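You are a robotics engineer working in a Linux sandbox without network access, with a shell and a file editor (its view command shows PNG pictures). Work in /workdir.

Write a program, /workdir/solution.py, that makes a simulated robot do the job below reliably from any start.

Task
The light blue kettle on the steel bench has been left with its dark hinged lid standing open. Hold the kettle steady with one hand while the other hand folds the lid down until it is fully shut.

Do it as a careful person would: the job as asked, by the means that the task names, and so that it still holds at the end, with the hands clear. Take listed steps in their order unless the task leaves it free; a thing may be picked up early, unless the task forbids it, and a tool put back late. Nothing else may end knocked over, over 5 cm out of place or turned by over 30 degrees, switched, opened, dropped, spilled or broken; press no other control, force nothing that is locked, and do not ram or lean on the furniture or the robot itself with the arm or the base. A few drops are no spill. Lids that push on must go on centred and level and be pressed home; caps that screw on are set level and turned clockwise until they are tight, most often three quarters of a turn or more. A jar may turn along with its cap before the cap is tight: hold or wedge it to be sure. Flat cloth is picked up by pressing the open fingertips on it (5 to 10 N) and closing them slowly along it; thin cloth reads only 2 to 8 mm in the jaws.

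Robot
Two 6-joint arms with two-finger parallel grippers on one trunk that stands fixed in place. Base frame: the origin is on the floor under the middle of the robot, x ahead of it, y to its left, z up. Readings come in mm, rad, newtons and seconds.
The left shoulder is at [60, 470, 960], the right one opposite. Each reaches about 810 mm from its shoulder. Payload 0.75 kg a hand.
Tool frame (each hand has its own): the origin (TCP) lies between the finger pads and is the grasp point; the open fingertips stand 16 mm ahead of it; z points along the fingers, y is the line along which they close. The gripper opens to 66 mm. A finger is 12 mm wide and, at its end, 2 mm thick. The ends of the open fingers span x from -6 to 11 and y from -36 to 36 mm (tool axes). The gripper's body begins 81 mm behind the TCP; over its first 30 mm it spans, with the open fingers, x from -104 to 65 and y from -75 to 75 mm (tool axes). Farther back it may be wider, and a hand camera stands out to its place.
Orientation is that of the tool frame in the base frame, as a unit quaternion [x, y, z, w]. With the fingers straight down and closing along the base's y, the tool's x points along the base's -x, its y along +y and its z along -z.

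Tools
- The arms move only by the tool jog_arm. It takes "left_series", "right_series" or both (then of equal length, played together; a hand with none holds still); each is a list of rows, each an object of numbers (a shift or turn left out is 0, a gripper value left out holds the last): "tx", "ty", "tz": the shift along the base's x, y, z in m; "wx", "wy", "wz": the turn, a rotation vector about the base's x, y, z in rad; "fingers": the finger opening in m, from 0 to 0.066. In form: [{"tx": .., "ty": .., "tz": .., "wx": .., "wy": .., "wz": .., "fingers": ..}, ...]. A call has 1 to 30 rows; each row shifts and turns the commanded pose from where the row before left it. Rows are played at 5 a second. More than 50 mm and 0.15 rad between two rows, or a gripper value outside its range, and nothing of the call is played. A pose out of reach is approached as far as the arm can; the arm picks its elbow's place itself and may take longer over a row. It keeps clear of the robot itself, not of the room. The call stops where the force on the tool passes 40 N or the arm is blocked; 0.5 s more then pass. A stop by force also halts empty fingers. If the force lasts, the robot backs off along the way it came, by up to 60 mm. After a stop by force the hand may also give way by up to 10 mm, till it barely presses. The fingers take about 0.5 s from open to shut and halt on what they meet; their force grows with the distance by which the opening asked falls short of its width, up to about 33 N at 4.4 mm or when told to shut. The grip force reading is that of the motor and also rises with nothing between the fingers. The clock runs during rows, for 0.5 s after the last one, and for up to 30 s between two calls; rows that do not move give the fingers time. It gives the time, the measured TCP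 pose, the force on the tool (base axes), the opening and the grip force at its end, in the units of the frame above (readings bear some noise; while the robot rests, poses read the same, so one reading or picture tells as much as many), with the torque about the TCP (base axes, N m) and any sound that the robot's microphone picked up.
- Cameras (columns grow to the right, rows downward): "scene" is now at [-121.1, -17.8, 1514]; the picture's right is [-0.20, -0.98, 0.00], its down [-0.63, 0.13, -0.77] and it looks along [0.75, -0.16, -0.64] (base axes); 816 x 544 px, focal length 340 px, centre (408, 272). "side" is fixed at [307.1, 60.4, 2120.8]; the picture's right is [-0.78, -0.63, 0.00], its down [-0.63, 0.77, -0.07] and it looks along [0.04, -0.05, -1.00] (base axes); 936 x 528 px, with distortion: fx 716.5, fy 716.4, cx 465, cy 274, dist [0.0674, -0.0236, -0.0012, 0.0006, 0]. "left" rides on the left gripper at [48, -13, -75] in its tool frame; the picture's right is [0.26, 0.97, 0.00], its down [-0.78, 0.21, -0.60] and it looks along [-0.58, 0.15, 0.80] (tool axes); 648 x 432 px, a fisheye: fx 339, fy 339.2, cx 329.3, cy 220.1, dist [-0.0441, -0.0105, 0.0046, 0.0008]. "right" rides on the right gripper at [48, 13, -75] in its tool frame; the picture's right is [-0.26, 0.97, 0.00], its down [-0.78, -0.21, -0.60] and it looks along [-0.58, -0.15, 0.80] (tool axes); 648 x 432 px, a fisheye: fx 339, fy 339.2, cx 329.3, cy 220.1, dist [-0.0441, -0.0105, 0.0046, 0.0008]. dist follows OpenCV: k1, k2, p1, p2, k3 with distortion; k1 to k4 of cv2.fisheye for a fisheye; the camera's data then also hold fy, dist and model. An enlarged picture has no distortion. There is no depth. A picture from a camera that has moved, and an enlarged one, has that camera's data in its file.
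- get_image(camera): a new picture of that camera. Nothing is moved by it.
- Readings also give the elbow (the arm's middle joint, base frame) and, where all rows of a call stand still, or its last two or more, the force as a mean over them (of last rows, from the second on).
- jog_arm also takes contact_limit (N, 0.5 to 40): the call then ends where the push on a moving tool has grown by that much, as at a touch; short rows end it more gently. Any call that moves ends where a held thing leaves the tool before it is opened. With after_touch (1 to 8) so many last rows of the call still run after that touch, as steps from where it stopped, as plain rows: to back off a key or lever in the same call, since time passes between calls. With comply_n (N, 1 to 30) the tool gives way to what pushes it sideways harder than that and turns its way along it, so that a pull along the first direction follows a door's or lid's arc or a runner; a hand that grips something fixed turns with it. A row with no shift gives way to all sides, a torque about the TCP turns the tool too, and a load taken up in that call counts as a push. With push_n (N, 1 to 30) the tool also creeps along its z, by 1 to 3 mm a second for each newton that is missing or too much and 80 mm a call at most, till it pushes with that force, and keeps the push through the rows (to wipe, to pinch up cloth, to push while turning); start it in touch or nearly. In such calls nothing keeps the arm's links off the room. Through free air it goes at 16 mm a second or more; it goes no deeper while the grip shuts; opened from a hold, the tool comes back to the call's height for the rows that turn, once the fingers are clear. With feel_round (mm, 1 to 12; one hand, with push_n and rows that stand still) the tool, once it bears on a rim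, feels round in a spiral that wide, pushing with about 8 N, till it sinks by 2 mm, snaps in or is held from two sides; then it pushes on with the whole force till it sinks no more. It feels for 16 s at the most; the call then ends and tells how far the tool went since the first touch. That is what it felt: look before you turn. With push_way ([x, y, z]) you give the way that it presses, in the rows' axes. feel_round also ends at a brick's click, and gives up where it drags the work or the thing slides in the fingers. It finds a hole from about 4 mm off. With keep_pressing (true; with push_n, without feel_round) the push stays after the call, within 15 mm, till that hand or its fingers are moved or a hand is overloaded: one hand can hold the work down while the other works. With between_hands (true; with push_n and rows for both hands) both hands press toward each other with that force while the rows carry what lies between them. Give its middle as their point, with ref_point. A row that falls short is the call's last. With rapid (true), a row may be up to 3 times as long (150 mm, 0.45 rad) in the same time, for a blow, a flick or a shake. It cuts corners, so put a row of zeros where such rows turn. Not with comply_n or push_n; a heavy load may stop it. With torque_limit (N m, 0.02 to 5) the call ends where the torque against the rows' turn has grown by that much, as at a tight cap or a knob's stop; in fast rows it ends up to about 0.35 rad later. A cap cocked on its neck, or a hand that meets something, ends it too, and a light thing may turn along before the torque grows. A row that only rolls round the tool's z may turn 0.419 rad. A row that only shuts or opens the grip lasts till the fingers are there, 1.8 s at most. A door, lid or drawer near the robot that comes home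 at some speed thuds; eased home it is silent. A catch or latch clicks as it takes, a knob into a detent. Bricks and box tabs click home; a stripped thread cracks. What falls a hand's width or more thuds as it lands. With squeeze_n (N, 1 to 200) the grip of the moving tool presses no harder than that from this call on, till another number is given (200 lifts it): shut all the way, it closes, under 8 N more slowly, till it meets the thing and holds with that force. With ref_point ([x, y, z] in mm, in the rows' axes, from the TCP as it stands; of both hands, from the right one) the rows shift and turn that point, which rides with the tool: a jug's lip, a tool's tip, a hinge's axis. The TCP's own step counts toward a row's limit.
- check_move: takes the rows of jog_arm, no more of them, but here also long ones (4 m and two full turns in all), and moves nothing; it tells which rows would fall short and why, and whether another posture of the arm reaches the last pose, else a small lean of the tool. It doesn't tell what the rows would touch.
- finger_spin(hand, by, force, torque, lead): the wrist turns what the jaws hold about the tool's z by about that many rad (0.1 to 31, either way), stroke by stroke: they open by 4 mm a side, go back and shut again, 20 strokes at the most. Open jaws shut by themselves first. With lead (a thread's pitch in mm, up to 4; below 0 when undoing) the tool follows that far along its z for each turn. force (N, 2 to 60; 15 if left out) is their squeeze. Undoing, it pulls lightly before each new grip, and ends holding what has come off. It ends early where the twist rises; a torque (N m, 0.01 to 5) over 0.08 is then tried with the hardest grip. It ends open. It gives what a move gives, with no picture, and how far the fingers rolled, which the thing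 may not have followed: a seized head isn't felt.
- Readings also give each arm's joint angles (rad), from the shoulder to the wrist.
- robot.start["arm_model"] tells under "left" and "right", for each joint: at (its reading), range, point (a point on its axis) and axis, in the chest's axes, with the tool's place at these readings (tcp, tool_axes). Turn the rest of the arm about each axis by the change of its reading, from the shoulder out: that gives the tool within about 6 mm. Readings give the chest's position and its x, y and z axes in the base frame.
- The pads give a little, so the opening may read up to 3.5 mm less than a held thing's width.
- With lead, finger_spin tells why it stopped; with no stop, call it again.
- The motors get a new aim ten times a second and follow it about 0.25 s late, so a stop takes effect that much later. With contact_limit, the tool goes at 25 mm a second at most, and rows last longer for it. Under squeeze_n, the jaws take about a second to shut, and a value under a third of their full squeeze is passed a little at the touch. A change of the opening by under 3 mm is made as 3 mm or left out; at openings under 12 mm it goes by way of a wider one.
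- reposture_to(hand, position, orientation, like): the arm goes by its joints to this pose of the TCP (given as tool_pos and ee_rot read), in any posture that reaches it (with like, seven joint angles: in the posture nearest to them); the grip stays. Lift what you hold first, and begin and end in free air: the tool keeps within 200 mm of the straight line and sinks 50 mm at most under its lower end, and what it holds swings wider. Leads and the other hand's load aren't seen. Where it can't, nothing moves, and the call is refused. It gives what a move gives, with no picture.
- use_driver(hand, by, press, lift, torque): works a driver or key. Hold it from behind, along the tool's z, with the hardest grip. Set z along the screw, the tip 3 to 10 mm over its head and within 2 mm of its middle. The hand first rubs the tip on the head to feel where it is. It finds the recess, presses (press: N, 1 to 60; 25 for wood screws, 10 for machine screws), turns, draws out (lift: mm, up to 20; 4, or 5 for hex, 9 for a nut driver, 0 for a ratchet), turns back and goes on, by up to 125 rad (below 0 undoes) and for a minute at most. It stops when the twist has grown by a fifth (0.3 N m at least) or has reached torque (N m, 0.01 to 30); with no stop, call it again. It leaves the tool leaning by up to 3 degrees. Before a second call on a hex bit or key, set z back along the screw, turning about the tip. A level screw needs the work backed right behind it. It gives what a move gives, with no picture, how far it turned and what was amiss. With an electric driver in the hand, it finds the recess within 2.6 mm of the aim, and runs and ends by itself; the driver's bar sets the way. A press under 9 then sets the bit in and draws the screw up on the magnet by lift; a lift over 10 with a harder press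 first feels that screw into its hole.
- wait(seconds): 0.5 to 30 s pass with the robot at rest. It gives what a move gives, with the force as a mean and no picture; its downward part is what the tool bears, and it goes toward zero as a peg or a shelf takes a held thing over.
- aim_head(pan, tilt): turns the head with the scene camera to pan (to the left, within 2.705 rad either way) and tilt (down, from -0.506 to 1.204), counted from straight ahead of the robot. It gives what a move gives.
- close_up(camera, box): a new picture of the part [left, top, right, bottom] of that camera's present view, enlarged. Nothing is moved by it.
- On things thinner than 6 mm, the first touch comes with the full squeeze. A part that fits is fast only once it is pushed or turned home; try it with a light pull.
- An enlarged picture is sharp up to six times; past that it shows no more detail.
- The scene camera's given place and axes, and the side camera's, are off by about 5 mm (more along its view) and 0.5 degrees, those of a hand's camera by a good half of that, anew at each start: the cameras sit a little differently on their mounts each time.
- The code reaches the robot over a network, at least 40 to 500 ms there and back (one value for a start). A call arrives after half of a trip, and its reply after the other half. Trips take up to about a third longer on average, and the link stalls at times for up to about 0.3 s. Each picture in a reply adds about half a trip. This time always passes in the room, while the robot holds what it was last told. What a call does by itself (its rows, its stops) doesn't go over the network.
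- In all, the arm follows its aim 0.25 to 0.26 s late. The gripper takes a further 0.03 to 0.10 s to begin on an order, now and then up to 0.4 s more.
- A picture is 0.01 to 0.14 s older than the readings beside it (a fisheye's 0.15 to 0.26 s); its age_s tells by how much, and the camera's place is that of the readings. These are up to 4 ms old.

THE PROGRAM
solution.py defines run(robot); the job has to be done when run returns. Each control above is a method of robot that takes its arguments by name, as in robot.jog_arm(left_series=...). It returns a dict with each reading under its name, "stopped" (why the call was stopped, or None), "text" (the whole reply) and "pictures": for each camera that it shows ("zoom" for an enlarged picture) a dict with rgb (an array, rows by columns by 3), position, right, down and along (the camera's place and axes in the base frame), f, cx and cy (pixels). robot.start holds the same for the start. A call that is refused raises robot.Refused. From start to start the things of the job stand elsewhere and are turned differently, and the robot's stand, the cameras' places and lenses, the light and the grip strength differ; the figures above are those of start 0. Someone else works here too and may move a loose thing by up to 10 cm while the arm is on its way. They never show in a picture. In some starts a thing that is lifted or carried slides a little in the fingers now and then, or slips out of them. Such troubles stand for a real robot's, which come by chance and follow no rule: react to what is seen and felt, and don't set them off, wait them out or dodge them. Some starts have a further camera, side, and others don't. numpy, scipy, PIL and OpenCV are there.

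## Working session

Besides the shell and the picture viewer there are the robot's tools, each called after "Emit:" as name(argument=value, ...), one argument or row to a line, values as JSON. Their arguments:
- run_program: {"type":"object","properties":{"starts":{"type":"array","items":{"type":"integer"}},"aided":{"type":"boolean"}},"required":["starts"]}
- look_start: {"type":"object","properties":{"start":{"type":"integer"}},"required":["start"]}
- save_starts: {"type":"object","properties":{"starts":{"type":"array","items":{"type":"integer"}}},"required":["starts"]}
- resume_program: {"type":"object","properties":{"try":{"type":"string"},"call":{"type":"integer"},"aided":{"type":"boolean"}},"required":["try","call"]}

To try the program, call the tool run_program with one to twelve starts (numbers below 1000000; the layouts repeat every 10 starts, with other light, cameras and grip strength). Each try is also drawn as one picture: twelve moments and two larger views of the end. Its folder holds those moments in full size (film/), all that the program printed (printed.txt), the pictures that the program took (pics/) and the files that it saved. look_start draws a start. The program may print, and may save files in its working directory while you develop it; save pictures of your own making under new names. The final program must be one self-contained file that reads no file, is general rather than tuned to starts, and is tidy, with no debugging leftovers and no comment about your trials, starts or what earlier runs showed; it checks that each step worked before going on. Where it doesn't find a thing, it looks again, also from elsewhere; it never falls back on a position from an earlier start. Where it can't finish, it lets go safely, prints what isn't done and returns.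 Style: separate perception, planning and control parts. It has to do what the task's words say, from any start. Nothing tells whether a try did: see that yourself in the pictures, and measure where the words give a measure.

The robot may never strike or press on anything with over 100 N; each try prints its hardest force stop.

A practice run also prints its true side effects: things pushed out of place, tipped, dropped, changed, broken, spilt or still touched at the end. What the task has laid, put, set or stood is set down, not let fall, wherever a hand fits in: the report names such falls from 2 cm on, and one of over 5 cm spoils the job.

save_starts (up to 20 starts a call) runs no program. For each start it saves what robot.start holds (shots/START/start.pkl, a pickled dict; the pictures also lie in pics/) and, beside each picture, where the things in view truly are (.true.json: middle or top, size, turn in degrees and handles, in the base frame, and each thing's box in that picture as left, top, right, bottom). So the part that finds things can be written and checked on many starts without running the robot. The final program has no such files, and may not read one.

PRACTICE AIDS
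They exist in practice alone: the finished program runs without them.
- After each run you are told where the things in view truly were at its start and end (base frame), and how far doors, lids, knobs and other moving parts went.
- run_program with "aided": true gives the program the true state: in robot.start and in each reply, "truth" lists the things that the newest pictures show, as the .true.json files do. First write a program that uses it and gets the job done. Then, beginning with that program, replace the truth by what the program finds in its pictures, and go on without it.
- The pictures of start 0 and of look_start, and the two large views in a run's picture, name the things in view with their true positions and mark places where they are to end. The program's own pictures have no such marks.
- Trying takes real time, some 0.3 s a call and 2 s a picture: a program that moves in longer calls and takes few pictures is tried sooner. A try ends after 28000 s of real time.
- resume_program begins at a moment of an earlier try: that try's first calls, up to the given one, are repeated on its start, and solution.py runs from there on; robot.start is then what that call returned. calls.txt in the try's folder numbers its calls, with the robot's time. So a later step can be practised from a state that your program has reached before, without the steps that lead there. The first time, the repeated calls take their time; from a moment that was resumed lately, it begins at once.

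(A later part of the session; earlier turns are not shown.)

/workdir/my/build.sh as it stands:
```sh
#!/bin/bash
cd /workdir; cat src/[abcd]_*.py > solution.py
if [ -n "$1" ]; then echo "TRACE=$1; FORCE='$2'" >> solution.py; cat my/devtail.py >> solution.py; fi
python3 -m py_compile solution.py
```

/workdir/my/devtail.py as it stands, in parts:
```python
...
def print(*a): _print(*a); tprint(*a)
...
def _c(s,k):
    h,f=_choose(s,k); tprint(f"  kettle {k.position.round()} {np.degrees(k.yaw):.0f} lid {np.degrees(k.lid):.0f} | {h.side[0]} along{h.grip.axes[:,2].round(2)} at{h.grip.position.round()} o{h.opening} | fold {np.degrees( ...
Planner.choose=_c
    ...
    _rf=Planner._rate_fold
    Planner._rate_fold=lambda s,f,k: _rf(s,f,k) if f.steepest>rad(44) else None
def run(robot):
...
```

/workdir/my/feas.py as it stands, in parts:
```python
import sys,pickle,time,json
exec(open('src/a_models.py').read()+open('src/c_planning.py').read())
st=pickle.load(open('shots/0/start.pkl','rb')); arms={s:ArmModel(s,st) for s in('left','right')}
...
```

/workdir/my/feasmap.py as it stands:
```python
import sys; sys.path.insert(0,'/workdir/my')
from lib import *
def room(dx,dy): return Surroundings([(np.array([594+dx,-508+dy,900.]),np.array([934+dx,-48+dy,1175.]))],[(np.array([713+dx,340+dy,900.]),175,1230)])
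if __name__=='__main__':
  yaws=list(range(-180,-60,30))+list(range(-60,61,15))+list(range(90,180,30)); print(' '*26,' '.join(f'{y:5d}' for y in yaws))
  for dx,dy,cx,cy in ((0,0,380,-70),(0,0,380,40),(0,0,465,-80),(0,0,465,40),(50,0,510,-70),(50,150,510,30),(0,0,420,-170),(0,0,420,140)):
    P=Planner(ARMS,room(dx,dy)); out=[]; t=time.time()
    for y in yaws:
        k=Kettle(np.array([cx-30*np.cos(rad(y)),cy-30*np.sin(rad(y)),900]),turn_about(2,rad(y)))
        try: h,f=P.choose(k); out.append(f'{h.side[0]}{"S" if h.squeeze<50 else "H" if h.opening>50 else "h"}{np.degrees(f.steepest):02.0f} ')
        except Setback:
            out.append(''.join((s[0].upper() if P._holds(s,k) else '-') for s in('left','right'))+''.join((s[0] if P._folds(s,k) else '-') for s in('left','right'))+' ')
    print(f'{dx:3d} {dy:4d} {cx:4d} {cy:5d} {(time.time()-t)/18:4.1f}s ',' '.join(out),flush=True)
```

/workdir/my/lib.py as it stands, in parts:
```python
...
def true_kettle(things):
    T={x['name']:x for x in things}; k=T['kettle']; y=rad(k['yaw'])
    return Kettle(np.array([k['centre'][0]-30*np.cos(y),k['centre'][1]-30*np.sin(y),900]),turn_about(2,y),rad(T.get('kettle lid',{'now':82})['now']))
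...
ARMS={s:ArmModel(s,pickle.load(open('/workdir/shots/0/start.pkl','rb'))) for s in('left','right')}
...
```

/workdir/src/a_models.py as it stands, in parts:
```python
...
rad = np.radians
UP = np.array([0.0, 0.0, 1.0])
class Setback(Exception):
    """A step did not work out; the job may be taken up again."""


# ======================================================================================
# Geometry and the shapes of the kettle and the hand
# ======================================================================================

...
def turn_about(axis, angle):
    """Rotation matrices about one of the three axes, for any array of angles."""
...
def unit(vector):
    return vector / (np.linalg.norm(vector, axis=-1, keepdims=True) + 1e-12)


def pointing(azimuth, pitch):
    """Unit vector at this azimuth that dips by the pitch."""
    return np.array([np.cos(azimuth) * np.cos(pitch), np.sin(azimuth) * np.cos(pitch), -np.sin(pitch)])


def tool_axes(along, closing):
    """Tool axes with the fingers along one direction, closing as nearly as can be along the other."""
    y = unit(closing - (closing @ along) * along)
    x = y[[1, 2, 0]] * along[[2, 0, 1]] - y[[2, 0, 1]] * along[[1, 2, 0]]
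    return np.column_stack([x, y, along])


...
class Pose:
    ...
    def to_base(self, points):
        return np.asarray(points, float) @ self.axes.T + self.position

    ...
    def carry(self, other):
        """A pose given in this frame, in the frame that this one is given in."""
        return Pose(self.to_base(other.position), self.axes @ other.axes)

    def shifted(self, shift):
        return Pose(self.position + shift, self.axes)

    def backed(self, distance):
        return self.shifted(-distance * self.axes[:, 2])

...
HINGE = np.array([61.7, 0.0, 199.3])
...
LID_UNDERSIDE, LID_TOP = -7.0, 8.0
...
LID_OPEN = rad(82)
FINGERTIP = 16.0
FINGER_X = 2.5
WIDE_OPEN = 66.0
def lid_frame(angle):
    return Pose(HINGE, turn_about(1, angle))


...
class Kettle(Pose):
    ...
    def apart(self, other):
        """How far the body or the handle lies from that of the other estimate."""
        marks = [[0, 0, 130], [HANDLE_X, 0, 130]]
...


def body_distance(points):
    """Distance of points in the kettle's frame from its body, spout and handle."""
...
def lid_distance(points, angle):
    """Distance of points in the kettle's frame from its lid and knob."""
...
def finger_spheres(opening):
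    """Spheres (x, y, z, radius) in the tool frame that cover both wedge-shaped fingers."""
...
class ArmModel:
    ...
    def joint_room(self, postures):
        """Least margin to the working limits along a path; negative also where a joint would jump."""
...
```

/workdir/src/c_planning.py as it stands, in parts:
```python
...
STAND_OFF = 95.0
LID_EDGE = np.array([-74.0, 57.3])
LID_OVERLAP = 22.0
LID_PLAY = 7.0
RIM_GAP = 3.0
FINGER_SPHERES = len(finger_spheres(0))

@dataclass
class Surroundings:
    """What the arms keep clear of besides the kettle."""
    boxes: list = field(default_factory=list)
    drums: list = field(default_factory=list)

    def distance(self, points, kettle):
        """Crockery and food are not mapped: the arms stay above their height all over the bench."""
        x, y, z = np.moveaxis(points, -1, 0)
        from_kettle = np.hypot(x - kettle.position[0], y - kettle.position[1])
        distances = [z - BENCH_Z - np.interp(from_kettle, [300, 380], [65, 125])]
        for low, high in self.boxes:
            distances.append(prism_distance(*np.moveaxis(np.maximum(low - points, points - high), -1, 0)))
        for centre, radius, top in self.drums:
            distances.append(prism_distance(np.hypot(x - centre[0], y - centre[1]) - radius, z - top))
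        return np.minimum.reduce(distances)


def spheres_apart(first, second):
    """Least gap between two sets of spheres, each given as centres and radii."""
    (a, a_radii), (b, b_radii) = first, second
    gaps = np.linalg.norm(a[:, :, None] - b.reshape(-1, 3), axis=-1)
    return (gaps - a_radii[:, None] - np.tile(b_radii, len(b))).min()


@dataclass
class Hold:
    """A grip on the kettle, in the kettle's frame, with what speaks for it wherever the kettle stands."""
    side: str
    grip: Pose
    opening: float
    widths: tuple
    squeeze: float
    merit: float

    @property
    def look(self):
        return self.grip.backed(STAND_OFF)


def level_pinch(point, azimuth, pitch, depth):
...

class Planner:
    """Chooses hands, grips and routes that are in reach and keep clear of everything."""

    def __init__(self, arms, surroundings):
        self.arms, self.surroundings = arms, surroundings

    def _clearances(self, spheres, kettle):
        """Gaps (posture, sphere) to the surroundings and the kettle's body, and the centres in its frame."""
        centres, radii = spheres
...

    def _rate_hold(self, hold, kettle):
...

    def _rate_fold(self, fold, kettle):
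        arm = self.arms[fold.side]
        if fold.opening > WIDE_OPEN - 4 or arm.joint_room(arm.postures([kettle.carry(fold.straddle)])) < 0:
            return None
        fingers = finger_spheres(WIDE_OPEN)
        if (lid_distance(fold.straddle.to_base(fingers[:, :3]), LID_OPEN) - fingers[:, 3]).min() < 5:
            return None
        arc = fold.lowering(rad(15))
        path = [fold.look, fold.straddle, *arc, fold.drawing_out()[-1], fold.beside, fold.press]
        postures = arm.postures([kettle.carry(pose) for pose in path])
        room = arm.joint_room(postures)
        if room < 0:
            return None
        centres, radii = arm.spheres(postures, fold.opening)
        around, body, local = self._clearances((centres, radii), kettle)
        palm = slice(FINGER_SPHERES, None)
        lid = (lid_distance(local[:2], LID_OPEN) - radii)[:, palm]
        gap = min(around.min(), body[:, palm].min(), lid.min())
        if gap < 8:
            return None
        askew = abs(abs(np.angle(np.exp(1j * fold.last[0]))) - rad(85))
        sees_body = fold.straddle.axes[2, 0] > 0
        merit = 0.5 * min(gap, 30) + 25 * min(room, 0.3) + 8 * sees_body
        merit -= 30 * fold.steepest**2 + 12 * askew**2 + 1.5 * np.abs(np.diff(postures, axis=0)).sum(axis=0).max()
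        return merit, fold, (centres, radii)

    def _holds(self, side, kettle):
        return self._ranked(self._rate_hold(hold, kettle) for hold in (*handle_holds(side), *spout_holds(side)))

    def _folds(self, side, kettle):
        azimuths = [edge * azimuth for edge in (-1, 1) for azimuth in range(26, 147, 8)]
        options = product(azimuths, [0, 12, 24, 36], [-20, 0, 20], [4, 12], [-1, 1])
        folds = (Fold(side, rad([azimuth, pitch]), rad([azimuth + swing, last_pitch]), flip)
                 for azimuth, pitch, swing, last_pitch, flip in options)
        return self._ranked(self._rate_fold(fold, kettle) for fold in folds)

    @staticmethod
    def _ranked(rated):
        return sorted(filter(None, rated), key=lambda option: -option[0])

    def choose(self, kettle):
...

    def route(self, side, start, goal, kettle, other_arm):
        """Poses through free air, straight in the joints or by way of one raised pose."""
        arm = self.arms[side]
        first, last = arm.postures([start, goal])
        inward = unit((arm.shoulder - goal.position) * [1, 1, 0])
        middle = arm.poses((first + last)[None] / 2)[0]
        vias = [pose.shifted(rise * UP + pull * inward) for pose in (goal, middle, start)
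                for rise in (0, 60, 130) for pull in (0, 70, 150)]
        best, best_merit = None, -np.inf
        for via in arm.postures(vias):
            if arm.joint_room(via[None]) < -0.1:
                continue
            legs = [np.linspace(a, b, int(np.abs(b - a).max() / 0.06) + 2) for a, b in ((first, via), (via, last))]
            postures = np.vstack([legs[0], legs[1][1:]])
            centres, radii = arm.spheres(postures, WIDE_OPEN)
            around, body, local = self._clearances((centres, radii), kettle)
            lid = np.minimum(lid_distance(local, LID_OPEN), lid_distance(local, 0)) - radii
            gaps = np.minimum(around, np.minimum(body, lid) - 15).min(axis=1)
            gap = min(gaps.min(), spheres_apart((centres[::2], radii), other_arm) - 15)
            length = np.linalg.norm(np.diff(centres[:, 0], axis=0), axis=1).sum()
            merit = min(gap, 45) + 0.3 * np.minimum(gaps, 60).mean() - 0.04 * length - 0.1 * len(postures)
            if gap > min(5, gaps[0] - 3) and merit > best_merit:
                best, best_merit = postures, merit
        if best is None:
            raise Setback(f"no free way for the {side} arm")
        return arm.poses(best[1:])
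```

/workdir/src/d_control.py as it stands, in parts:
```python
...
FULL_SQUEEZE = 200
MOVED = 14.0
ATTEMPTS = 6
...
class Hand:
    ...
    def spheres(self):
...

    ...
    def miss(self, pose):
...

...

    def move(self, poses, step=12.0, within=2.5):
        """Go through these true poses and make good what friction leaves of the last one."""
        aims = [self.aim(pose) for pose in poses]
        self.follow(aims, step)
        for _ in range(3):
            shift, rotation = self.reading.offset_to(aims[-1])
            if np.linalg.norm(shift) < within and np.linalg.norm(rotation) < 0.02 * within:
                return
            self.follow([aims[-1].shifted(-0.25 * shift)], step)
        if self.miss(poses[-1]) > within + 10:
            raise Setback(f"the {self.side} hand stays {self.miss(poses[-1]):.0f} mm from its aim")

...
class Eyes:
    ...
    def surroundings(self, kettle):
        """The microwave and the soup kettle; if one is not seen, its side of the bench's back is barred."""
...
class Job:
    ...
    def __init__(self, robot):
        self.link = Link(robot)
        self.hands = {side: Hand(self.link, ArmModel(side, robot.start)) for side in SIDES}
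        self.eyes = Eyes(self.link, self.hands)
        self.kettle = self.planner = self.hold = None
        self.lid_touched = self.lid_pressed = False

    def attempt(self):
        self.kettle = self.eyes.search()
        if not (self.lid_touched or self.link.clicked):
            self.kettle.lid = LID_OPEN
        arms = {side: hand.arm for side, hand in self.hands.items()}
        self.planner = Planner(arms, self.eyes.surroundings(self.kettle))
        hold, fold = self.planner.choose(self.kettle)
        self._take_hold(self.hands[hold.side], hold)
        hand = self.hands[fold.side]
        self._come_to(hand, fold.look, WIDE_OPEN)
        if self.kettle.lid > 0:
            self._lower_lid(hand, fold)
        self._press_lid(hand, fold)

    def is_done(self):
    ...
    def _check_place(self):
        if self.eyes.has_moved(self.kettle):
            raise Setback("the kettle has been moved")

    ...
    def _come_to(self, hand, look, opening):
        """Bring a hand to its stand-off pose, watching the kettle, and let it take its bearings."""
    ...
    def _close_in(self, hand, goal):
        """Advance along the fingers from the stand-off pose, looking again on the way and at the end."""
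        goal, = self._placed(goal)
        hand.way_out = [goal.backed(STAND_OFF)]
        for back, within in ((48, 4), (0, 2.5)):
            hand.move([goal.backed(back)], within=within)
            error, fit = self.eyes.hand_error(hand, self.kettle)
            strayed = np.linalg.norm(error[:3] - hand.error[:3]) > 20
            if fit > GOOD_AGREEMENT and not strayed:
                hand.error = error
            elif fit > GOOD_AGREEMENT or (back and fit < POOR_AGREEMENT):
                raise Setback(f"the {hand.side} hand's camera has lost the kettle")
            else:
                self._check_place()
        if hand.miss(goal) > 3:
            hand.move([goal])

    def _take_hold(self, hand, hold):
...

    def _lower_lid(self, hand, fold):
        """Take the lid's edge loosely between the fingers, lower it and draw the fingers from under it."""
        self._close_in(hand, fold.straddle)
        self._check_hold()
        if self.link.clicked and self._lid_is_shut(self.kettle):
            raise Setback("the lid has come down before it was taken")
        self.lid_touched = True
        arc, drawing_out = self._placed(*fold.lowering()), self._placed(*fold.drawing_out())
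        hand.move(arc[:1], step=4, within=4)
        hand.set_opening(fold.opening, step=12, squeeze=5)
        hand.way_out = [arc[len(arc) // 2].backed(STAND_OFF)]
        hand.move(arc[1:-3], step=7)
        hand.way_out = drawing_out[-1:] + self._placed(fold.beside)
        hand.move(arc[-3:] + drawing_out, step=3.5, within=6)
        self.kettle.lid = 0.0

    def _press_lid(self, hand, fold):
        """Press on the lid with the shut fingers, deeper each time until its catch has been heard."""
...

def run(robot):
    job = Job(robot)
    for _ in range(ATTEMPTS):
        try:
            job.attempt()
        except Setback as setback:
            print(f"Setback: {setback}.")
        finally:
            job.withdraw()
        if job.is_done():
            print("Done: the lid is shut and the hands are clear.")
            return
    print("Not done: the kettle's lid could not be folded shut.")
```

```bash
cd /workdir; cp -r src my/src_before_front; python3 - <<'EOF'
p='src/c_planning.py'; s=open(p).read()
a=s.index('@dataclass\nclass Fold:'); b=s.index('class Planner:')
s=s[:a]+'''@dataclass
class Fold:
    """A way to take the lid's edge between the fingers, lower the lid and press it home.

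    The fingers' azimuth and pitch pass from `first` at the open lid to `last` at the shut
    one; `flip` tells which finger is the lower. The poses are in the kettle's frame.
    """
    side: str
    first: np.ndarray
    last: np.ndarray
    flip: int

    def _along(self, angle):
        return pointing(*(self.last + (self.first - self.last) * angle / LID_OPEN))

    def _slant(self, angle):
        """Angle between the fingers and the lid's plane, positive if they point toward its top."""
        return np.arcsin(self._along(angle) @ lid_frame(angle).axes[:, 2])

    @staticmethod
    def _overlap(slant):
        """How far the fingers reach past the edge; slanting upward, the upper one needs more to get over it."""
        return LID_OVERLAP + 18 * max(0, np.tan(slant))

    @cached_property
    def spot(self):
        """The point of the lid's frame, beside the knob, that the fingertips are brought to."""
        return LID_SPOT * [1, -np.sign(np.sin(self.last[0])), 1]

    @cached_property
    def opening(self):
        """Just wide enough for the lid never to be clamped."""
        return max(self._overlap(slant) * abs(np.tan(slant)) + (LID_TOP - LID_UNDERSIDE) / np.cos(slant) + LID_PLAY
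                   for slant in map(self._slant, (LID_OPEN, LID_OPEN / 2, 0)))

    def bearing(self, angle, drawn=0, opening=None):
        """The pose in which the lid, at this angle, lies on the lower finger, drawn out by so much."""
        lid, along, slant = lid_frame(angle), self._along(angle), self._slant(angle)
        axes = tool_axes(along, self.flip * lid.axes[:, 2])
        edge = self.spot - LID_OVERLAP * unit(along @ lid.axes * [1, 1, 0])
        overlap = self._overlap(slant) - drawn
        lower = min(0, -max(overlap, 0) * np.tan(slant)) + LID_UNDERSIDE / np.cos(slant)
        offset = [-FINGER_X, self.flip * (lower + (opening or self.opening) / 2), overlap - FINGERTIP]
        return Pose(lid.to_base(edge) + axes @ offset, axes)

    @cached_property
    def straddle(self):
        """The open lid stands midway between the fingers."""
        return self.bearing(LID_OPEN, opening=self.opening - LID_PLAY)

    @property
    def look(self):
        return self.straddle.backed(STAND_OFF)

    def lowering(self):
        """Poses along the lid's arc, until the lower finger is just over the rim."""
        first, last = LID_OPEN - rad(6), self._over_rim(0)
        return [self.bearing(angle) for angle in np.linspace(first, last, int((first - last) / rad(4)) + 2)]

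    def drawing_out(self):
        """Poses in which the lid sinks on the tapering finger as that is drawn from under it."""
        return [self.bearing(self._over_rim(drawn), drawn) for drawn in (4, 10, 16, 22, 32, 47)]

    def _over_rim(self, drawn):
        """The least angle of the lid on a lower finger that clears the rim."""
        fingers = finger_spheres(self.opening)
        for angle in rad(np.arange(6, 25, 0.5)):
            if (body_distance(self.bearing(angle, drawn).to_base(fingers[:, :3])) - fingers[:, 3]).min() > RIM_GAP:
                break
        return angle

    @cached_property
    def press(self):
        """The shut fingertips touch the shut lid."""
        axes = tool_axes(pointing(self.last[0], rad(32)), self.flip * UP)
        return Pose(HINGE + self.spot + LID_TOP * UP - axes @ [FINGER_X, 0, FINGERTIP], axes)

    @property
    def beside(self):
        """Above and beside the shut lid, where the hand waits before and after the press."""
        return self.press.backed(55).shifted(15 * UP)

    def outline(self):
        """A few poses that stand for the whole of the fold."""
        arc = [self.bearing(angle) for angle in rad([70, 52, 34, 16])]
        return [self.look, self.straddle, *arc, self.bearing(rad(6), 47), self.beside, self.press]

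    def lid_gap(self):
        """Least gap between the wide-open fingers and the open lid that they straddle."""
        fingers = finger_spheres(WIDE_OPEN)
        return (lid_distance(self.straddle.to_base(fingers[:, :3]), LID_OPEN) - fingers[:, 3]).min()

    @property
    def merit(self):
        """Fingers that lie flat to the lid and come from its side, with the camera above them, are best."""
        steepest = max(abs(self._slant(angle)) for angle in (LID_OPEN, 0))
        askew = abs(np.angle(np.exp(1j * self.last[0]))) - rad(85)
        return 8 * (self.straddle.axes[2, 0] > 0) - 40 * steepest**2 - 6 * askew**2


def lid_folds(side):
    """Folds from all round the lid in which the fingers fit over it."""
    azimuths = [sign * azimuth for sign in (-1, 1) for azimuth in range(10, 141, 10)]
    for azimuth, pitch, swing, last_pitch, flip in product(azimuths, [0, 15, 30, 45, 60], [-20, 0, 20], [5, 15], [-1, 1]):
        fold = Fold(side, rad([azimuth, pitch]), rad([azimuth + swing, last_pitch]), flip)
        if fold.opening < 52 and fold.lid_gap() > 5:
            yield fold


'''+s[b:]
s=s.replace("LID_EDGE = np.array([-74.0, 57.3])","LID_SPOT = np.array([-77.0, 34.5, 0.0])")
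a=s.index('    def _rate_fold'); b=s.index('    def route(')
s=s[:a]+'''    def _rate_fold(self, fold, kettle):
        arm = self.arms[fold.side]
        if arm.joint_room(arm.postures([kettle.carry(fold.straddle)])) < 0:
            return None
        postures = arm.postures([kettle.carry(pose) for pose in fold.outline()])
        room = arm.joint_room(postures)
        if room < 0:
            return None
        centres, radii = arm.spheres(postures, fold.opening)
        around, body, local = self._clearances((centres, radii), kettle)
        palm = slice(FINGER_SPHERES, None)
        lid = (lid_distance(local[:2], LID_OPEN) - radii)[:, palm]
        gap = min(around.min(), body[:, palm].min(), lid.min())
        if gap < 8:
            return None
        travel = np.abs(np.diff(postures, axis=0)).sum(axis=0).max()
        return fold.merit + 0.5 * min(gap, 30) + 25 * min(room, 0.3) - 1.5 * travel, fold, (centres, radii)

    def _ranked(self, rated):
        """Best first; an option counts for less the more it is like one that has failed."""
        def doubt(option):
            return sum(20 * np.exp(-np.sum((option.look.axes - failed.look.axes)**2) / 0.3)
                       for failed in self.failed if type(failed) is type(option) and failed.side == option.side)

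        options = [(merit - doubt(option), option, spheres) for merit, option, spheres in filter(None, rated)]
        return sorted(options, key=lambda option: -option[0])

    def _holds(self, side, kettle):
        handle, spout = (self._ranked(self._rate_hold(hold, kettle) for hold in holds(side))
                         for holds in (handle_holds, spout_holds))
        return handle[:40] + spout[:5]

    def _folds(self, side, kettle):
        return self._ranked(self._rate_fold(fold, kettle) for fold in lid_folds(side))[:120]

    def choose(self, kettle):
        """The best pair of a hold and a fold in which the two arms stay apart."""
        best, best_merit = None, -np.inf
        for holder, folder in (("left", "right"), ("right", "left")):
            holds = self._holds(holder, kettle)
            folds = self._folds(folder, kettle) if holds else []
            for (hold_merit, hold, held), (fold_merit, fold, swept) in product(holds, folds):
                if hold_merit + fold_merit > best_merit:
                    gap = spheres_apart(held, swept)
                    merit = hold_merit + fold_merit - 0.3 * max(0, 50 - gap)
                    if gap > 25 and merit > best_merit:
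                        best, best_merit = (hold, fold), merit
        if best is None:
            raise Setback("no way to reach both the kettle and its lid")
        return best

'''+s[b:]
s=s.replace('''    def __init__(self, arms, surroundings):
        self.arms, self.surroundings = arms, surroundings
''','''    def __init__(self, arms, surroundings, failed=()):
        self.arms, self.surroundings, self.failed = arms, surroundings, failed
''')
open(p,'w').write(s)
EOF
sed -i 's/{np.degrees(f.steepest):02.0f} /{np.degrees(f._slant(LID_OPEN)):+03.0f}{"f" if abs(f.last[0])<rad(45) else " "}/; s/{y:5d}/{y:6d}/' my/feasmap.py
cat > my/t_plan.py <<'EOF'
import sys; sys.path.insert(0,'/workdir/my')
from feasmap import *
for s in range(10):
    th=json.load(open(f'shots/{s}/pics/000_scene.true.json'))['things']; k=true_kettle(th)
    off=np.array([x for x in th if 'board' in x['name']][0]['centre'])-[380,-350,904]
    t=time.time(); h,f=Planner(ARMS,room(*off[:2])).choose(k)
    print(s,f'yaw {np.degrees(k.yaw):5.0f}',h.side[0],h.grip.axes[:,2].round(2),h.opening,'fold',np.degrees(f.first).round(),np.degrees(f.last).round(),f'slant {np.degrees(f._slant(LID_OPEN)):.0f} w{f.opening:.0f} gap {f.lid_gap():.0f} rim',[float(np.degrees(f._over_rim(d)).round(1)) for d in (0,4,10,16,22,32,47)],f'{time.time()-t:.1f}s')
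EOF
export OMP_NUM_THREADS=1; python3 my/t_plan.py; grep -h "kettle \[" runs/008*/trace.txt | cut -c1-110; python3 - <<'EOF'
import numpy as np
print([round(float(np.degrees((196+3+np.interp(o,[0,22],[3,12])-199.3+7)/74)),1) for o in (22,18,12,6,0,-10,-25)])
EOF
```

```text
0 yaw    91 l [-0.89 -0.16 -0.42] 58 fold [-80.   0.] [-80.   5.] slant 10 w27 gap 23 rim [14.0, 12.0, 10.5, 8.5, 6.0, 6.0, 6.0] 1.7s
1 yaw  -124 r [-0.85 -0.31 -0.42] 58 fold [90.  0.] [90.  5.] slant 0 w24 gap 25 rim [14.5, 13.5, 11.5, 9.5, 7.0, 6.0, 6.0] 2.2s
2 yaw  -180 l [-0.91  0.   -0.42] 58 fold [-100.   15.] [-120.    5.] slant -12 w31 gap 18 rim [17.0, 16.0, 13.5, 12.0, 10.0, 6.0, 6.0] 1.9s
3 yaw  -130 r [-0.85  0.31 -0.42] 58 fold [90.  0.] [110.   5.] slant 0 w25 gap 24 rim [16.5, 15.5, 13.0, 11.0, 9.0, 6.0, 6.0] 1.8s
4 yaw  -135 r [-0.85  0.31 -0.42] 58 fold [100.   0.] [100.   5.] slant -10 w26 gap 19 rim [15.5, 15.0, 12.5, 10.5, 8.5, 6.0, 6.0] 1.9s
5 yaw  -137 r [-0.89  0.16 -0.42] 58 fold [100.   0.] [100.   5.] slant -10 w26 gap 19 rim [15.5, 15.0, 12.5, 10.5, 8.5, 6.0, 6.0] 2.0s
6 yaw   148 l [-0.89 -0.16 -0.42] 58 fold [-80.  15.] [-80.   5.] slant 7 w25 gap 24 rim [13.5, 11.5, 10.0, 8.5, 6.0, 6.0, 6.0] 1.7s
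7 yaw    34 l [-0.16 -0.89 -0.42] 58 fold [50. 15.] [50. 15.] slant 35 w50 gap 10 rim [11.5, 10.5, 9.0, 7.5, 6.0, 6.0, 6.0] 1.5s
8 yaw   164 l [-0.91  0.   -0.42] 58 fold [-80.  30.] [-100.    5.] slant 5 w28 gap 23 rim [15.0, 13.0, 11.5, 10.0, 8.0, 6.0, 6.0] 2.0s
9 yaw   169 r [-0.89 -0.16 -0.42] 58 fold [90. 30.] [90.  5.] slant -4 w28 gap 22 rim [14.0, 12.5, 11.0, 9.0, 6.5, 6.0, 6.0] 2.0s
  kettle [449.   7. 904.] 90 lid 82 | l az10 p25 | fold [-82.   0.] [-82.   4.] up True w22 | mw [[608.0, -528
  kettle [395. -39. 903.] -125 lid 82 | r az20 p25 | fold [98.  0.] [98. 12.] up True w24 | mw [[584.0, -492.0
  kettle [501. -16. 902.] 180 lid 82 | l az0 p25 | fold [-114.   36.] [-114.   12.] up False w36 | mw [[602.0,
  kettle [405.  -0. 903.] -130 lid 82 | r az-20 p25 | fold [90.  0.] [110.  12.] up True w24 | mw [[590.0, -51
  kettle [387.  10. 903.] -136 lid 82 | r az-10 p25 | fold [106.   0.] [106.  12.] up True w26 | mw [[602.0, -
  kettle [522.  -9. 898.] 149 lid 82 | l az10 p25 | fold [-98.  36.] [-78.  12.] up False w26 | mw [[626.0, -3
  kettle [491. -73. 902.] 34 lid 82 | l az80 p25 | fold [50.  0.] [50. 12.] up True w41 | mw [[662.0, -504.0, 
  kettle [476. -70. 900.] 164 lid 82 | l az0 p25 | fold [-98.  24.] [-98.  12.] up False w27 | mw [[578.0, -49
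  kettle [476. -71. 900.] 165 lid 82 | l az0 p25 | fold [-98.  24.] [-98.  12.] up False w27 | mw [[578.0, -49
  kettle [401.  -9. 902.] 168 lid 82 | l az0 p25 | fold [-82.  24.] [-82.   4.] up False w21 | mw [[596.0, -47
[14.5, 13.2, 11.3, 9.4, 7.5, 7.5, 7.5]
```

```bash
cd /workdir; sed -i 's/np.arange(6, 25, 0.5)/np.arange(7, 25, 0.5)/; s/self.bearing(rad(6), 47)/self.bearing(rad(7), 47)/' src/c_planning.py; export OMP_NUM_THREADS=1; python3 my/feasmap.py
```

```text
                             -180   -150   -120    -90    -60    -45    -30    -15      0     15     30     45     60     90    120    150
  0    0  380   -70  1.7s  lH-04  rH-10  rH+00  rH+10  lS-02  rH+30  rH+20  rH+07  rH+00  lH+00  lH+07  lH+17  lH+17  lH+00  lH+00  lH+05 
  0    0  380    40  1.7s  lH-04  rH+05  rH+00  rH+00  rH+20  rH+29  rH+13  rH+05  rH+00  lH+00  lH+10  lH+30  lH+35  lH+10  lH+00  lH-10 
  0    0  465   -80  1.5s  lH-12  rH-04  rH+00  rH+20  lS+08  lS-10  rH+30  rh+20  rS+00  lh+13  lH+26  lH+30  lH+17  lH+00  lH+00  lH+05 
  0    0  465    40  1.5s  lH-13  rH+13  rH+00  rH+00  rH+20  rH+35  rH+36f rH+21  lS+00  lH+17  lH+30  rS-10  rS-04  lH+10  lH+00  lH+05 
 50    0  510   -70  1.3s  lH-12  rH+07  rH-10  rH+20  lS-20  lS-10  lS+00  rH+30  rS+10  lh+17  lH+26  lH+30  lH+20  lH+00  lH-10  lH+05 
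 50  150  510    30  1.4s  rH-02  rH+05  rH+00  rH+00  rH+30  lS-20  rH+30  rH+20  rS+00  lH+20  rS+00  rS-10  rS+13  lH+10  lH+00  lH+07 
  0    0  420  -170  1.4s  lH-04  rH-20  rH+10  lS-04  lS-20  lS-10  lS+00  rH+20  rH+10  lH+07  lH+17  lH+21  lH+07  lH+00  lH+00  lH+05 
  0    0  420   140  1.5s  rH-13  rH-02  rH+00  rH+00  rH+10  rH+17  rH+21  rH+13  lS+00  lH+20  rS+00  rS-10  rS-06  lH+30  lH+00  lH-20 
```

```bash
cd /workdir; export OMP_NUM_THREADS=1; cat > my/t_front.py <<'EOF'
import sys; sys.path.insert(0,'/workdir/my')
from feasmap import *
for dx,dy,cx,cy,y in ((0,0,380,-70,-60),(0,0,465,-80,-60),(0,0,465,40,60),(0,0,420,140,45)):
    P=Planner(ARMS,room(dx,dy)); k=Kettle(np.array([cx-30*np.cos(rad(y)),cy-30*np.sin(rad(y)),900]),turn_about(2,rad(y)))
    holder,folder=('right','left') if y<0 else ('left','right')
    print(cx,cy,y,[(round(m),h.grip.axes[:,2].round(2).tolist()) for m,h,_ in P._holds(holder,k)[:2]])
    for m,f,_ in P._folds(folder,k)[:5]: print('   ',round(m),np.degrees(f.first).round(),np.degrees(f.last).round(),f.flip,round(f.opening))
    if cx==465 and y<0:
      for f in lid_folds(folder):
        if abs(f.first[0])<rad(35) and abs(f.last[0]-f.first[0])<.01 and f.last[1]>.2:
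            arm=ARMS[folder]; q=arm.postures([k.carry(p) for p in f.outline()]); print('      ',np.degrees(f.first).round(),f.flip,round(f.opening),round(f.lid_gap()),round(arm.joint_room(q),2),q[0].round(1),q[5].round(1))
EOF
python3 my/t_front.py
```

```text
380 -70 -60 [(48, [-0.89, 0.16, -0.42]), (48, [-0.85, 0.31, -0.42])]
465 -80 -60 [(45, [-0.58, 0.69, -0.42]), (45, [-0.58, 0.69, -0.42])]
       [-10.  45.] -1 51 10 -0.4 [-0.8  0.9  0.  -0.3  1.5 -1.4] [-0.7  0.6  1.  -0.9  0.6 -0.6]
       [-10.  45.] 1 51 10 -0.4 [-0.8  0.9  0.  -0.3  1.5  1.7] [-0.7  0.6  1.  -0.9  0.6  2.5]
       [-10.  60.] -1 35 18 -0.4 [-0.8  0.9  0.  -0.2  1.8 -1.4] [-0.7  0.6  1.  -0.8  0.6 -0.7]
       [-10.  60.] 1 35 18 -0.4 [-0.8  0.9  0.  -0.2  1.8  1.7] [-0.7  0.6  1.  -0.8  0.6  2.4]
       [-20.  45.] -1 48 11 -0.4 [-0.7  0.9  0.  -0.5  1.6 -1.5] [-0.7  0.7  0.9 -1.   0.8 -0.5]
       [-20.  45.] 1 48 11 -0.4 [-0.7  0.9  0.  -0.5  1.6  1.7] [-0.7  0.7  0.9 -1.   0.8  2.6]
       [-20.  60.] -1 33 19 -0.4 [-0.8  0.9  0.  -0.3  1.8 -1.4] [-0.7  0.7  0.9 -1.   0.8 -0.6]
       [-20.  60.] 1 33 19 -0.4 [-0.8  0.9  0.  -0.3  1.8  1.7] [-0.7  0.7  0.9 -1.   0.8  2.6]
       [-30.  45.] -1 44 13 -0.4 [-0.6  0.9  0.  -0.6  1.7 -1.5] [-0.6  0.8  0.7 -1.1  1.  -0.5]
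       [-30.  45.] 1 44 13 -0.4 [-0.7  0.9  0.  -0.6  1.7  1.6] [-0.6  0.8  0.7 -1.1  1.   2.7]
       [-30.  60.] -1 32 20 -0.4 [-0.7  0.9  0.  -0.4  1.9 -1.5] [-0.6  0.8  0.7 -1.   1.1 -0.5]
       [-30.  60.] 1 32 20 -0.4 [-0.7  0.9  0.  -0.4  1.9  1.7] [-0.6  0.8  0.7 -1.   1.1  2.6]
       [10. 45.] -1 51 10 -0.4 [-1.   0.9  0.   0.1  1.5 -1.5] [-1.   0.5  1.1  0.4  0.3 -2. ]
       [10. 45.] 1 51 10 -0.4 [-1.   0.9  0.   0.1  1.5  1.7] [-1.   0.5  1.1  0.5  0.3  1.1]
       [10. 60.] -1 35 18 -0.4 [-1.   0.9  0.   0.1  1.8 -1.5] [-1.   0.5  1.1  0.4  0.4 -1.9]
       [10. 60.] 1 35 18 -0.4 [-1.   0.9  0.   0.1  1.8  1.6] [-1.   0.5  1.1  0.4  0.4  1.2]
       [20. 45.] -1 48 11 -0.4 [-1.1  0.9  0.   0.3  1.5 -1.5] [-1.1  0.5  1.1  0.9  0.5 -2.4]
       [20. 45.] 1 48 11 -0.4 [-1.1  0.9  0.   0.3  1.5  1.7] [-1.1  0.5  1.1  0.9  0.5  0.7]
       [20. 60.] -1 33 19 -0.4 [-1.1  0.9  0.   0.2  1.8 -1.5] [-1.1  0.5  1.1  0.8  0.5 -2.3]
       [20. 60.] 1 33 19 -0.4 [-1.1  0.9  0.   0.2  1.8  1.7] [-1.1  0.5  1.1  0.8  0.6  0.8]
       [30. 45.] -1 44 13 -0.4 [-1.2  0.9  0.   0.4  1.6 -1.4] [-1.2  0.6  1.   1.   0.7 -2.6]
       [30. 45.] 1 44 13 -0.4 [-1.2  0.9  0.   0.4  1.6  1.7] [-1.2  0.6  1.   1.   0.7  0.6]
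       [30. 60.] -1 32 20 -0.4 [-1.1  0.9  0.   0.3  1.8 -1.5] [-1.2  0.6  1.   0.9  0.7 -2.5]
       [30. 60.] 1 32 20 -0.4 [-1.1  0.9  0.   0.3  1.8  1.7] [-1.2  0.6  1.   0.9  0.8  0.6]
465 40 60 [(42, [-0.45, -0.78, -0.42]), (42, [-0.45, -0.78, -0.42])]
420 140 45 [(40, [-0.16, -0.89, -0.42]), (39, [-0.31, -0.85, -0.42])]
```

```bash
cd /workdir; python3 - <<'EOF'
p='src/c_planning.py'; s=open(p).read()
s=s.replace('''    """Folds from all round the lid in which the fingers fit over it."""
    azimuths = [sign * azimuth for sign in (-1, 1) for azimuth in range(10, 141, 10)]
    for azimuth, pitch, swing, last_pitch, flip in product(azimuths, [0, 15, 30, 45, 60], [-20, 0, 20], [5, 15], [-1, 1]):
''','''    """Folds from either side of the lid in which the fingers fit over it."""
    azimuths = [sign * azimuth for sign in (-1, 1) for azimuth in range(34, 140, 8)]
    for azimuth, pitch, swing, last_pitch, flip in product(azimuths, [0, 15, 30, 45], [-20, 0, 20], [5, 15], [-1, 1]):
''')
open(p,'w').write(s)
p='src/a_models.py'; s=open(p).read()
s=s.replace('''    """A step did not work out; the job may be taken up again."""
''','''    """A step did not work out; the job may be taken up again."""


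class Moved(Setback):
    """The kettle is no longer where it was seen."""
''')
open(p,'w').write(s)
p='src/d_control.py'; s=open(p).read()
s=s.replace('''        self.planner = Planner(arms, self.eyes.surroundings(self.kettle))
        hold, fold = self.planner.choose(self.kettle)
        self._take_hold(self.hands[hold.side], hold)
        hand = self.hands[fold.side]
        self._come_to(hand, fold.look, WIDE_OPEN)
        if self.kettle.lid > 0:
            self._lower_lid(hand, fold)
        self._press_lid(hand, fold)
''','''        self.planner = Planner(arms, self.eyes.surroundings(self.kettle), self.failed)
        for step, option in zip((self._take_hold, self._fold_lid), self.planner.choose(self.kettle)):
            try:
                step(self.hands[option.side], option)
            except Setback as setback:
                if not isinstance(setback, Moved):
                    self.failed.append(option)
                raise
''')
s=s.replace('''        self.lid_touched = self.lid_pressed = False
''','''        self.lid_touched = self.lid_pressed = False
        self.failed = []
''')
s=s.replace('raise Setback("the kettle has been moved")','raise Moved("the kettle has been moved")')
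s=s.replace('''    def _lower_lid(self, hand, fold):''','''    def _fold_lid(self, hand, fold):
        self._come_to(hand, fold.look, WIDE_OPEN)
        if self.kettle.lid > 0:
            self._lower_lid(hand, fold)
        self._press_lid(hand, fold)

    def _lower_lid(self, hand, fold):''')
s=s.replace("def move(self, poses, step=12.0, within=2.5):","def move(self, poses, step=12.0, within=4.0):")
s=s.replace('''        for back, within in ((48, 4), (0, 2.5)):
            hand.move([goal.backed(back)], within=within)
''','''        for back in (48, 0):
            hand.move([goal.backed(back)])
''')
s=s.replace("if hand.miss(goal) > 3:","if hand.miss(goal) > 4:")
s=s.replace("hand.move(arc[:1], step=4, within=4)","hand.move(arc[:1], step=4, within=5)")
s=s.replace("hand.move(arc[1:-3], step=7)","hand.move(arc[1:-3], step=7, within=5)")
s=s.replace("MOVED = 14.0","SAME_PLACE = 14.0").replace("< MOVED","< SAME_PLACE").replace("> MOVED","> SAME_PLACE")
open(p,'w').write(s)
p='my/devtail.py'; s=open(p).read()
s=s.replace("_rf(s,f,k) if f.steepest>rad(44) else None","_rf(s,f,k) if f._slant(LID_OPEN)>rad(30) else None")
s=s.replace("def run(robot):","""if 'behind' in FORCE:
    _rf=Planner._rate_fold
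    Planner._rate_fold=lambda s,f,k: _rf(s,f,k) if f._slant(LID_OPEN)<rad(-20) else None
if 'pitch' in FORCE:
    _rf=Planner._rate_fold
    Planner._rate_fold=lambda s,f,k: _rf(s,f,k) if f.first[1]>rad(40) and abs(f.first[0])<rad(55) else None
if FORCE: ATTEMPTS=2
def run(robot):""")
s=s.replace("w{f.opening:.0f} |","w{f.opening:.0f} s{np.degrees(f._slant(LID_OPEN)):.0f} |")
open(p,'w').write(s)
EOF
cat > my/t_force.py <<'EOF'
import sys; sys.path.insert(0,'/workdir/my')
from feasmap import *
_rf=Planner._rate_fold
for name,c in dict(slant=lambda f:f._slant(LID_OPEN)>rad(30),behind=lambda f:f._slant(LID_OPEN)<rad(-20),pitch=lambda f:f.first[1]>rad(40) and abs(f.first[0])<rad(55)).items():
  Planner._rate_fold=lambda s,f,k: _rf(s,f,k) if c(f) else None
  for s in range(10):
    th=json.load(open(f'shots/{s}/pics/000_scene.true.json'))['things']; k=true_kettle(th)
    off=np.array([x for x in th if 'board' in x['name']][0]['centre'])-[380,-350,904]
    try: h,f=Planner(ARMS,room(*off[:2])).choose(k)
    except Setback: continue
    print(name,s,h.side[0],h.squeeze,'fold',np.degrees(f.first).round(),np.degrees(f.last).round(),f'slant {np.degrees(f._slant(LID_OPEN)):.0f} w{f.opening:.0f} gap {f.lid_gap():.0f}')
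EOF
export OMP_NUM_THREADS=1; python3 my/t_force.py; my/build.sh 2 slant
```

```text
slant 0 l 200 fold [-58.   0.] [-78.  15.] slant 32 w45 gap 13
slant 1 r 200 fold [42. 30.] [42. 15.] slant 35 w49 gap 11
slant 3 r 200 fold [42. 30.] [62. 15.] slant 35 w49 gap 11
slant 4 r 200 fold [50. 15.] [50. 15.] slant 35 w50 gap 10
slant 5 r 200 fold [58.  0.] [58.  5.] slant 32 w45 gap 13
slant 6 l 200 fold [-58.   0.] [-78.   5.] slant 32 w45 gap 13
slant 7 l 200 fold [50. 15.] [50. 15.] slant 35 w50 gap 10
slant 9 l 200 fold [-58.   0.] [-78.   5.] slant 32 w45 gap 13
behind 0 r 6 fold [-114.   45.] [-94.  15.] slant -23 w38 gap 12
behind 1 r 200 fold [114.   0.] [94. 15.] slant -24 w33 gap 9
behind 2 r 200 fold [114.  30.] [114.  15.] slant -25 w39 gap 9
behind 3 r 200 fold [114.   0.] [94. 15.] slant -24 w33 gap 9
behind 4 r 200 fold [114.   0.] [114.  15.] slant -24 w33 gap 9
behind 5 r 200 fold [114.   0.] [114.  15.] slant -24 w33 gap 9
behind 6 l 200 fold [-114.    0.] [-134.   15.] slant -24 w35 gap 9
behind 7 r 6 fold [-114.    0.] [-114.   15.] slant -24 w33 gap 9
behind 8 l 200 fold [-114.   45.] [-94.  15.] slant -23 w38 gap 12
behind 9 r 200 fold [114.  45.] [94. 15.] slant -23 w38 gap 12
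pitch 3 r 200 fold [50. 45.] [50. 15.] slant 21 w34 gap 19
pitch 5 r 200 fold [50. 45.] [50. 15.] slant 21 w34 gap 19
```

Emit:
run_program(
  starts=[3,4,7],
  aided=true,
)

```text
start 3: the program ran to its end; ended at 101 s after 94 calls; force stops 0; side effects: none; picture: runs/011_start3/film.png
truly, at the start (base frame, mm): kettle middle [389.0, -25.0, 998.0], turned -130.0 degrees; kettle lid middle [375.0, -42.0, 1156.0], turned to 82.0 degrees (shut 0.0, open 82.0); soup jug middle [350.0, 569.0, 963.0], turned -150.0 degrees; baking potato middle [381.0, -356.0, 928.0], turned -70.0 degrees; small vegetable board middle [380.0, -350.0, 904.0], turned -90.0 degrees; microwave power dial middle [590.0, -453.0, 1094.0], turned to 180.0 degrees (shut 0.0, open 180.0); blue soup bowl middle [448.0, 300.0, 931.0], turned -90.0 degrees; microwave timer dial middle [590.0, -453.0, 997.0], turned to 0.0 degrees (shut 0.0, open 300.0); soup kettle heat dial middle [538.0, 340.0, 952.0], turned to 210.0 degrees (shut 210.0, open 0.0); induction hob back right knob middle [305.0, 775.0, 965.0], turned to 0.0 degrees (shut 0.0, open 170.0); microwave door middle [618.0, -224.0, 1041.0], turned to 0.0 degrees (shut 0.0, open 100.0); soup kettle lid middle [713.0, 340.0, 1225.0], turned -90.0 degrees
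truly, at the end (base frame, mm): kettle middle [389.0, -24.0, 998.0], turned -130.0 degrees; kettle lid middle [408.0, -3.0, 1099.0], turned to -0.0 degrees (shut 0.0, open 82.0); soup jug middle [350.0, 569.0, 963.0], turned -150.0 degrees; baking potato middle [381.0, -356.0, 928.0], turned -70.0 degrees; small vegetable board middle [380.0, -350.0, 904.0], turned -90.0 degrees; microwave power dial middle [590.0, -453.0, 1094.0], turned to 180.0 degrees (shut 0.0, open 180.0); blue soup bowl middle [448.0, 300.0, 931.0], turned -90.0 degrees; microwave timer dial middle [590.0, -453.0, 997.0], turned to 0.0 degrees (shut 0.0, open 300.0); soup kettle heat dial middle [538.0, 340.0, 952.0], turned to 210.0 degrees (shut 210.0, open 0.0); induction hob back right knob middle [305.0, 775.0, 965.0], turned to 0.0 degrees (shut 0.0, open 170.0); microwave door middle [618.0, -224.0, 1041.0], turned to 0.0 degrees (shut 0.0, open 100.0); soup kettle lid middle [713.0, 340.0, 1225.0], turned -90.0 degrees
truly, parts that move: kettle lid turns from 0 (shut) to 82 (open) degrees: 82 at the start, -0 to 82 on the way, -0 at the end; microwave power dial turns from 0 (shut) to 180 (open) degrees: 180 at the start, 180 to 180 on the way, 180 at the end; microwave timer dial turns from 0 (shut) to 300 (open) degrees: 0 at the start, 0 to 0 on the way, 0 at the end; soup kettle heat dial turns from 210 (shut) to 0 (open) degrees: 210 at the start, 210 to 210 on the way, 210 at the end; induction hob back right knob turns from 0 (shut) to 170 (open) degrees: 0 at the start, 0 to 0 on the way, 0 at the end; microwave door turns from 0 (shut) to 100 (open) degrees: 0 at the start, 0 to 0 on the way, 0 at the end; kettle switch turns from 0 (shut) to 14 (open) degrees: 0 at the start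, 0 to 0 on the way, 0 at the end
  #61 jog_arm ['heard: click'] None
Done: the lid is shut and the hands are clear.

start 4: the program ran to its end; ended at 125 s after 90 calls; force stops 0; side effects: none; picture: runs/011_start4/film.png
truly, at the start (base frame, mm): kettle middle [413.0, -84.0, 998.0], turned -135.0 degrees; kettle lid middle [398.0, -100.0, 1156.0], turned to 82.0 degrees (shut 0.0, open 82.0); soup jug middle [350.0, 569.0, 963.0], turned -150.0 degrees; baking potato middle [381.0, -356.0, 928.0], turned -70.0 degrees; small vegetable board middle [380.0, -350.0, 904.0], turned -90.0 degrees; microwave power dial middle [590.0, -453.0, 1094.0], turned to 180.0 degrees (shut 0.0, open 180.0); blue soup bowl middle [449.0, 300.0, 931.0], turned -90.0 degrees; microwave timer dial middle [590.0, -453.0, 997.0], turned to 0.0 degrees (shut 0.0, open 300.0); soup kettle heat dial middle [538.0, 340.0, 952.0], turned to 210.0 degrees (shut 210.0, open 0.0); induction hob back right knob middle [305.0, 775.0, 965.0], turned to 0.0 degrees (shut 0.0, open 170.0); microwave door middle [618.0, -224.0, 1041.0], turned to 0.0 degrees (shut 0.0, open 100.0); soup kettle lid middle [713.0, 340.0, 1225.0], turned -90.0 degrees
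truly, at the end (base frame, mm): kettle middle [414.0, -84.0, 998.0], turned -134.0 degrees; kettle lid middle [434.0, -65.0, 1099.0], turned to -0.0 degrees (shut 0.0, open 82.0); soup jug middle [350.0, 569.0, 963.0], turned -150.0 degrees; baking potato middle [381.0, -356.0, 928.0], turned -70.0 degrees; small vegetable board middle [380.0, -350.0, 904.0], turned -90.0 degrees; microwave power dial middle [590.0, -453.0, 1094.0], turned to 180.0 degrees (shut 0.0, open 180.0); microwave timer dial middle [590.0, -453.0, 997.0], turned to 0.0 degrees (shut 0.0, open 300.0); blue soup bowl middle [449.0, 300.0, 931.0], turned -90.0 degrees; soup kettle heat dial middle [538.0, 340.0, 952.0], turned to 210.0 degrees (shut 210.0, open 0.0); induction hob back right knob middle [305.0, 775.0, 965.0], turned to 0.0 degrees (shut 0.0, open 170.0); microwave door middle [618.0, -224.0, 1041.0], turned to 0.0 degrees (shut 0.0, open 100.0); soup kettle lid middle [713.0, 340.0, 1225.0], turned -90.0 degrees
truly, parts that move: kettle lid turns from 0 (shut) to 82 (open) degrees: 82 at the start, -0 to 82 on the way, -0 at the end; microwave power dial turns from 0 (shut) to 180 (open) degrees: 180 at the start, 180 to 180 on the way, 180 at the end; microwave timer dial turns from 0 (shut) to 300 (open) degrees: 0 at the start, 0 to 0 on the way, 0 at the end; soup kettle heat dial turns from 210 (shut) to 0 (open) degrees: 210 at the start, 210 to 210 on the way, 210 at the end; induction hob back right knob turns from 0 (shut) to 170 (open) degrees: 0 at the start, 0 to 0 on the way, 0 at the end; microwave door turns from 0 (shut) to 100 (open) degrees: 0 at the start, 0 to 0 on the way, 0 at the end; kettle switch turns from 0 (shut) to 14 (open) degrees: 0 at the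 start, 0 to 0 on the way, 0 at the end; microwave turntable turns from 0 (shut) to 90 (open) degrees: 0 at the start, 0 to 0 on the way, 0 at the end
  #56 jog_arm ['heard: click'] None
Done: the lid is shut and the hands are clear.

start 7: the program ran to its end; ended at 124 s after 94 calls; force stops 0; side effects: none; picture: runs/011_start7/film.png
truly, at the start (base frame, mm): kettle middle [506.0, -54.0, 998.0], turned 34.0 degrees; kettle lid middle [524.0, -42.0, 1156.0], turned to 82.0 degrees (shut 0.0, open 82.0); soup jug middle [400.0, 569.0, 963.0], turned -150.0 degrees; baking potato middle [431.0, -356.0, 928.0], turned -70.0 degrees; small vegetable board middle [430.0, -350.0, 904.0], turned -90.0 degrees; microwave power dial middle [640.0, -453.0, 1094.0], turned to 180.0 degrees (shut 0.0, open 180.0); induction hob back right knob middle [355.0, 775.0, 965.0], turned to 0.0 degrees (shut 0.0, open 170.0); soup kettle heat dial middle [588.0, 340.0, 952.0], turned to 210.0 degrees (shut 210.0, open 0.0); microwave timer dial middle [640.0, -453.0, 997.0], turned to 0.0 degrees (shut 0.0, open 300.0); blue soup bowl middle [430.0, 174.0, 931.0], turned -90.0 degrees
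truly, at the end (base frame, mm): kettle middle [507.0, -54.0, 998.0], turned 34.0 degrees; kettle lid middle [483.0, -69.0, 1099.0], turned to -0.0 degrees (shut 0.0, open 82.0); soup jug middle [400.0, 569.0, 963.0], turned -150.0 degrees; baking potato middle [431.0, -356.0, 928.0], turned -70.0 degrees; small vegetable board middle [430.0, -350.0, 904.0], turned -90.0 degrees; microwave power dial middle [640.0, -453.0, 1094.0], turned to 180.0 degrees (shut 0.0, open 180.0); induction hob back right knob middle [355.0, 775.0, 965.0], turned to 0.0 degrees (shut 0.0, open 170.0); soup kettle heat dial middle [588.0, 340.0, 952.0], turned to 210.0 degrees (shut 210.0, open 0.0); microwave timer dial middle [640.0, -453.0, 997.0], turned to 0.0 degrees (shut 0.0, open 300.0); blue soup bowl middle [430.0, 174.0, 931.0], turned -90.0 degrees
truly, parts that move: kettle lid turns from 0 (shut) to 82 (open) degrees: 82 at the start, -0 to 82 on the way, -0 at the end; microwave power dial turns from 0 (shut) to 180 (open) degrees: 180 at the start, 180 to 180 on the way, 180 at the end; induction hob back right knob turns from 0 (shut) to 170 (open) degrees: 0 at the start, 0 to 0 on the way, 0 at the end; soup kettle heat dial turns from 210 (shut) to 0 (open) degrees: 210 at the start, 210 to 210 on the way, 210 at the end; microwave timer dial turns from 0 (shut) to 300 (open) degrees: 0 at the start, 0 to 0 on the way, 0 at the end; kettle switch turns from 0 (shut) to 14 (open) degrees: 0 at the start, 0 to 0 on the way, 0 at the end; microwave door turns from 0 (shut) to 100 (open) degrees: 0 at the start, 0 to 0 on the way, 0 at the end; microwave turntable turns from 0 (shut) to 90 (open) degrees: 0 at the start, 0 to 0 on the way, 0 at the end
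  #60 jog_arm ['heard: click'] None
Done: the lid is shut and the hands are clear.
```

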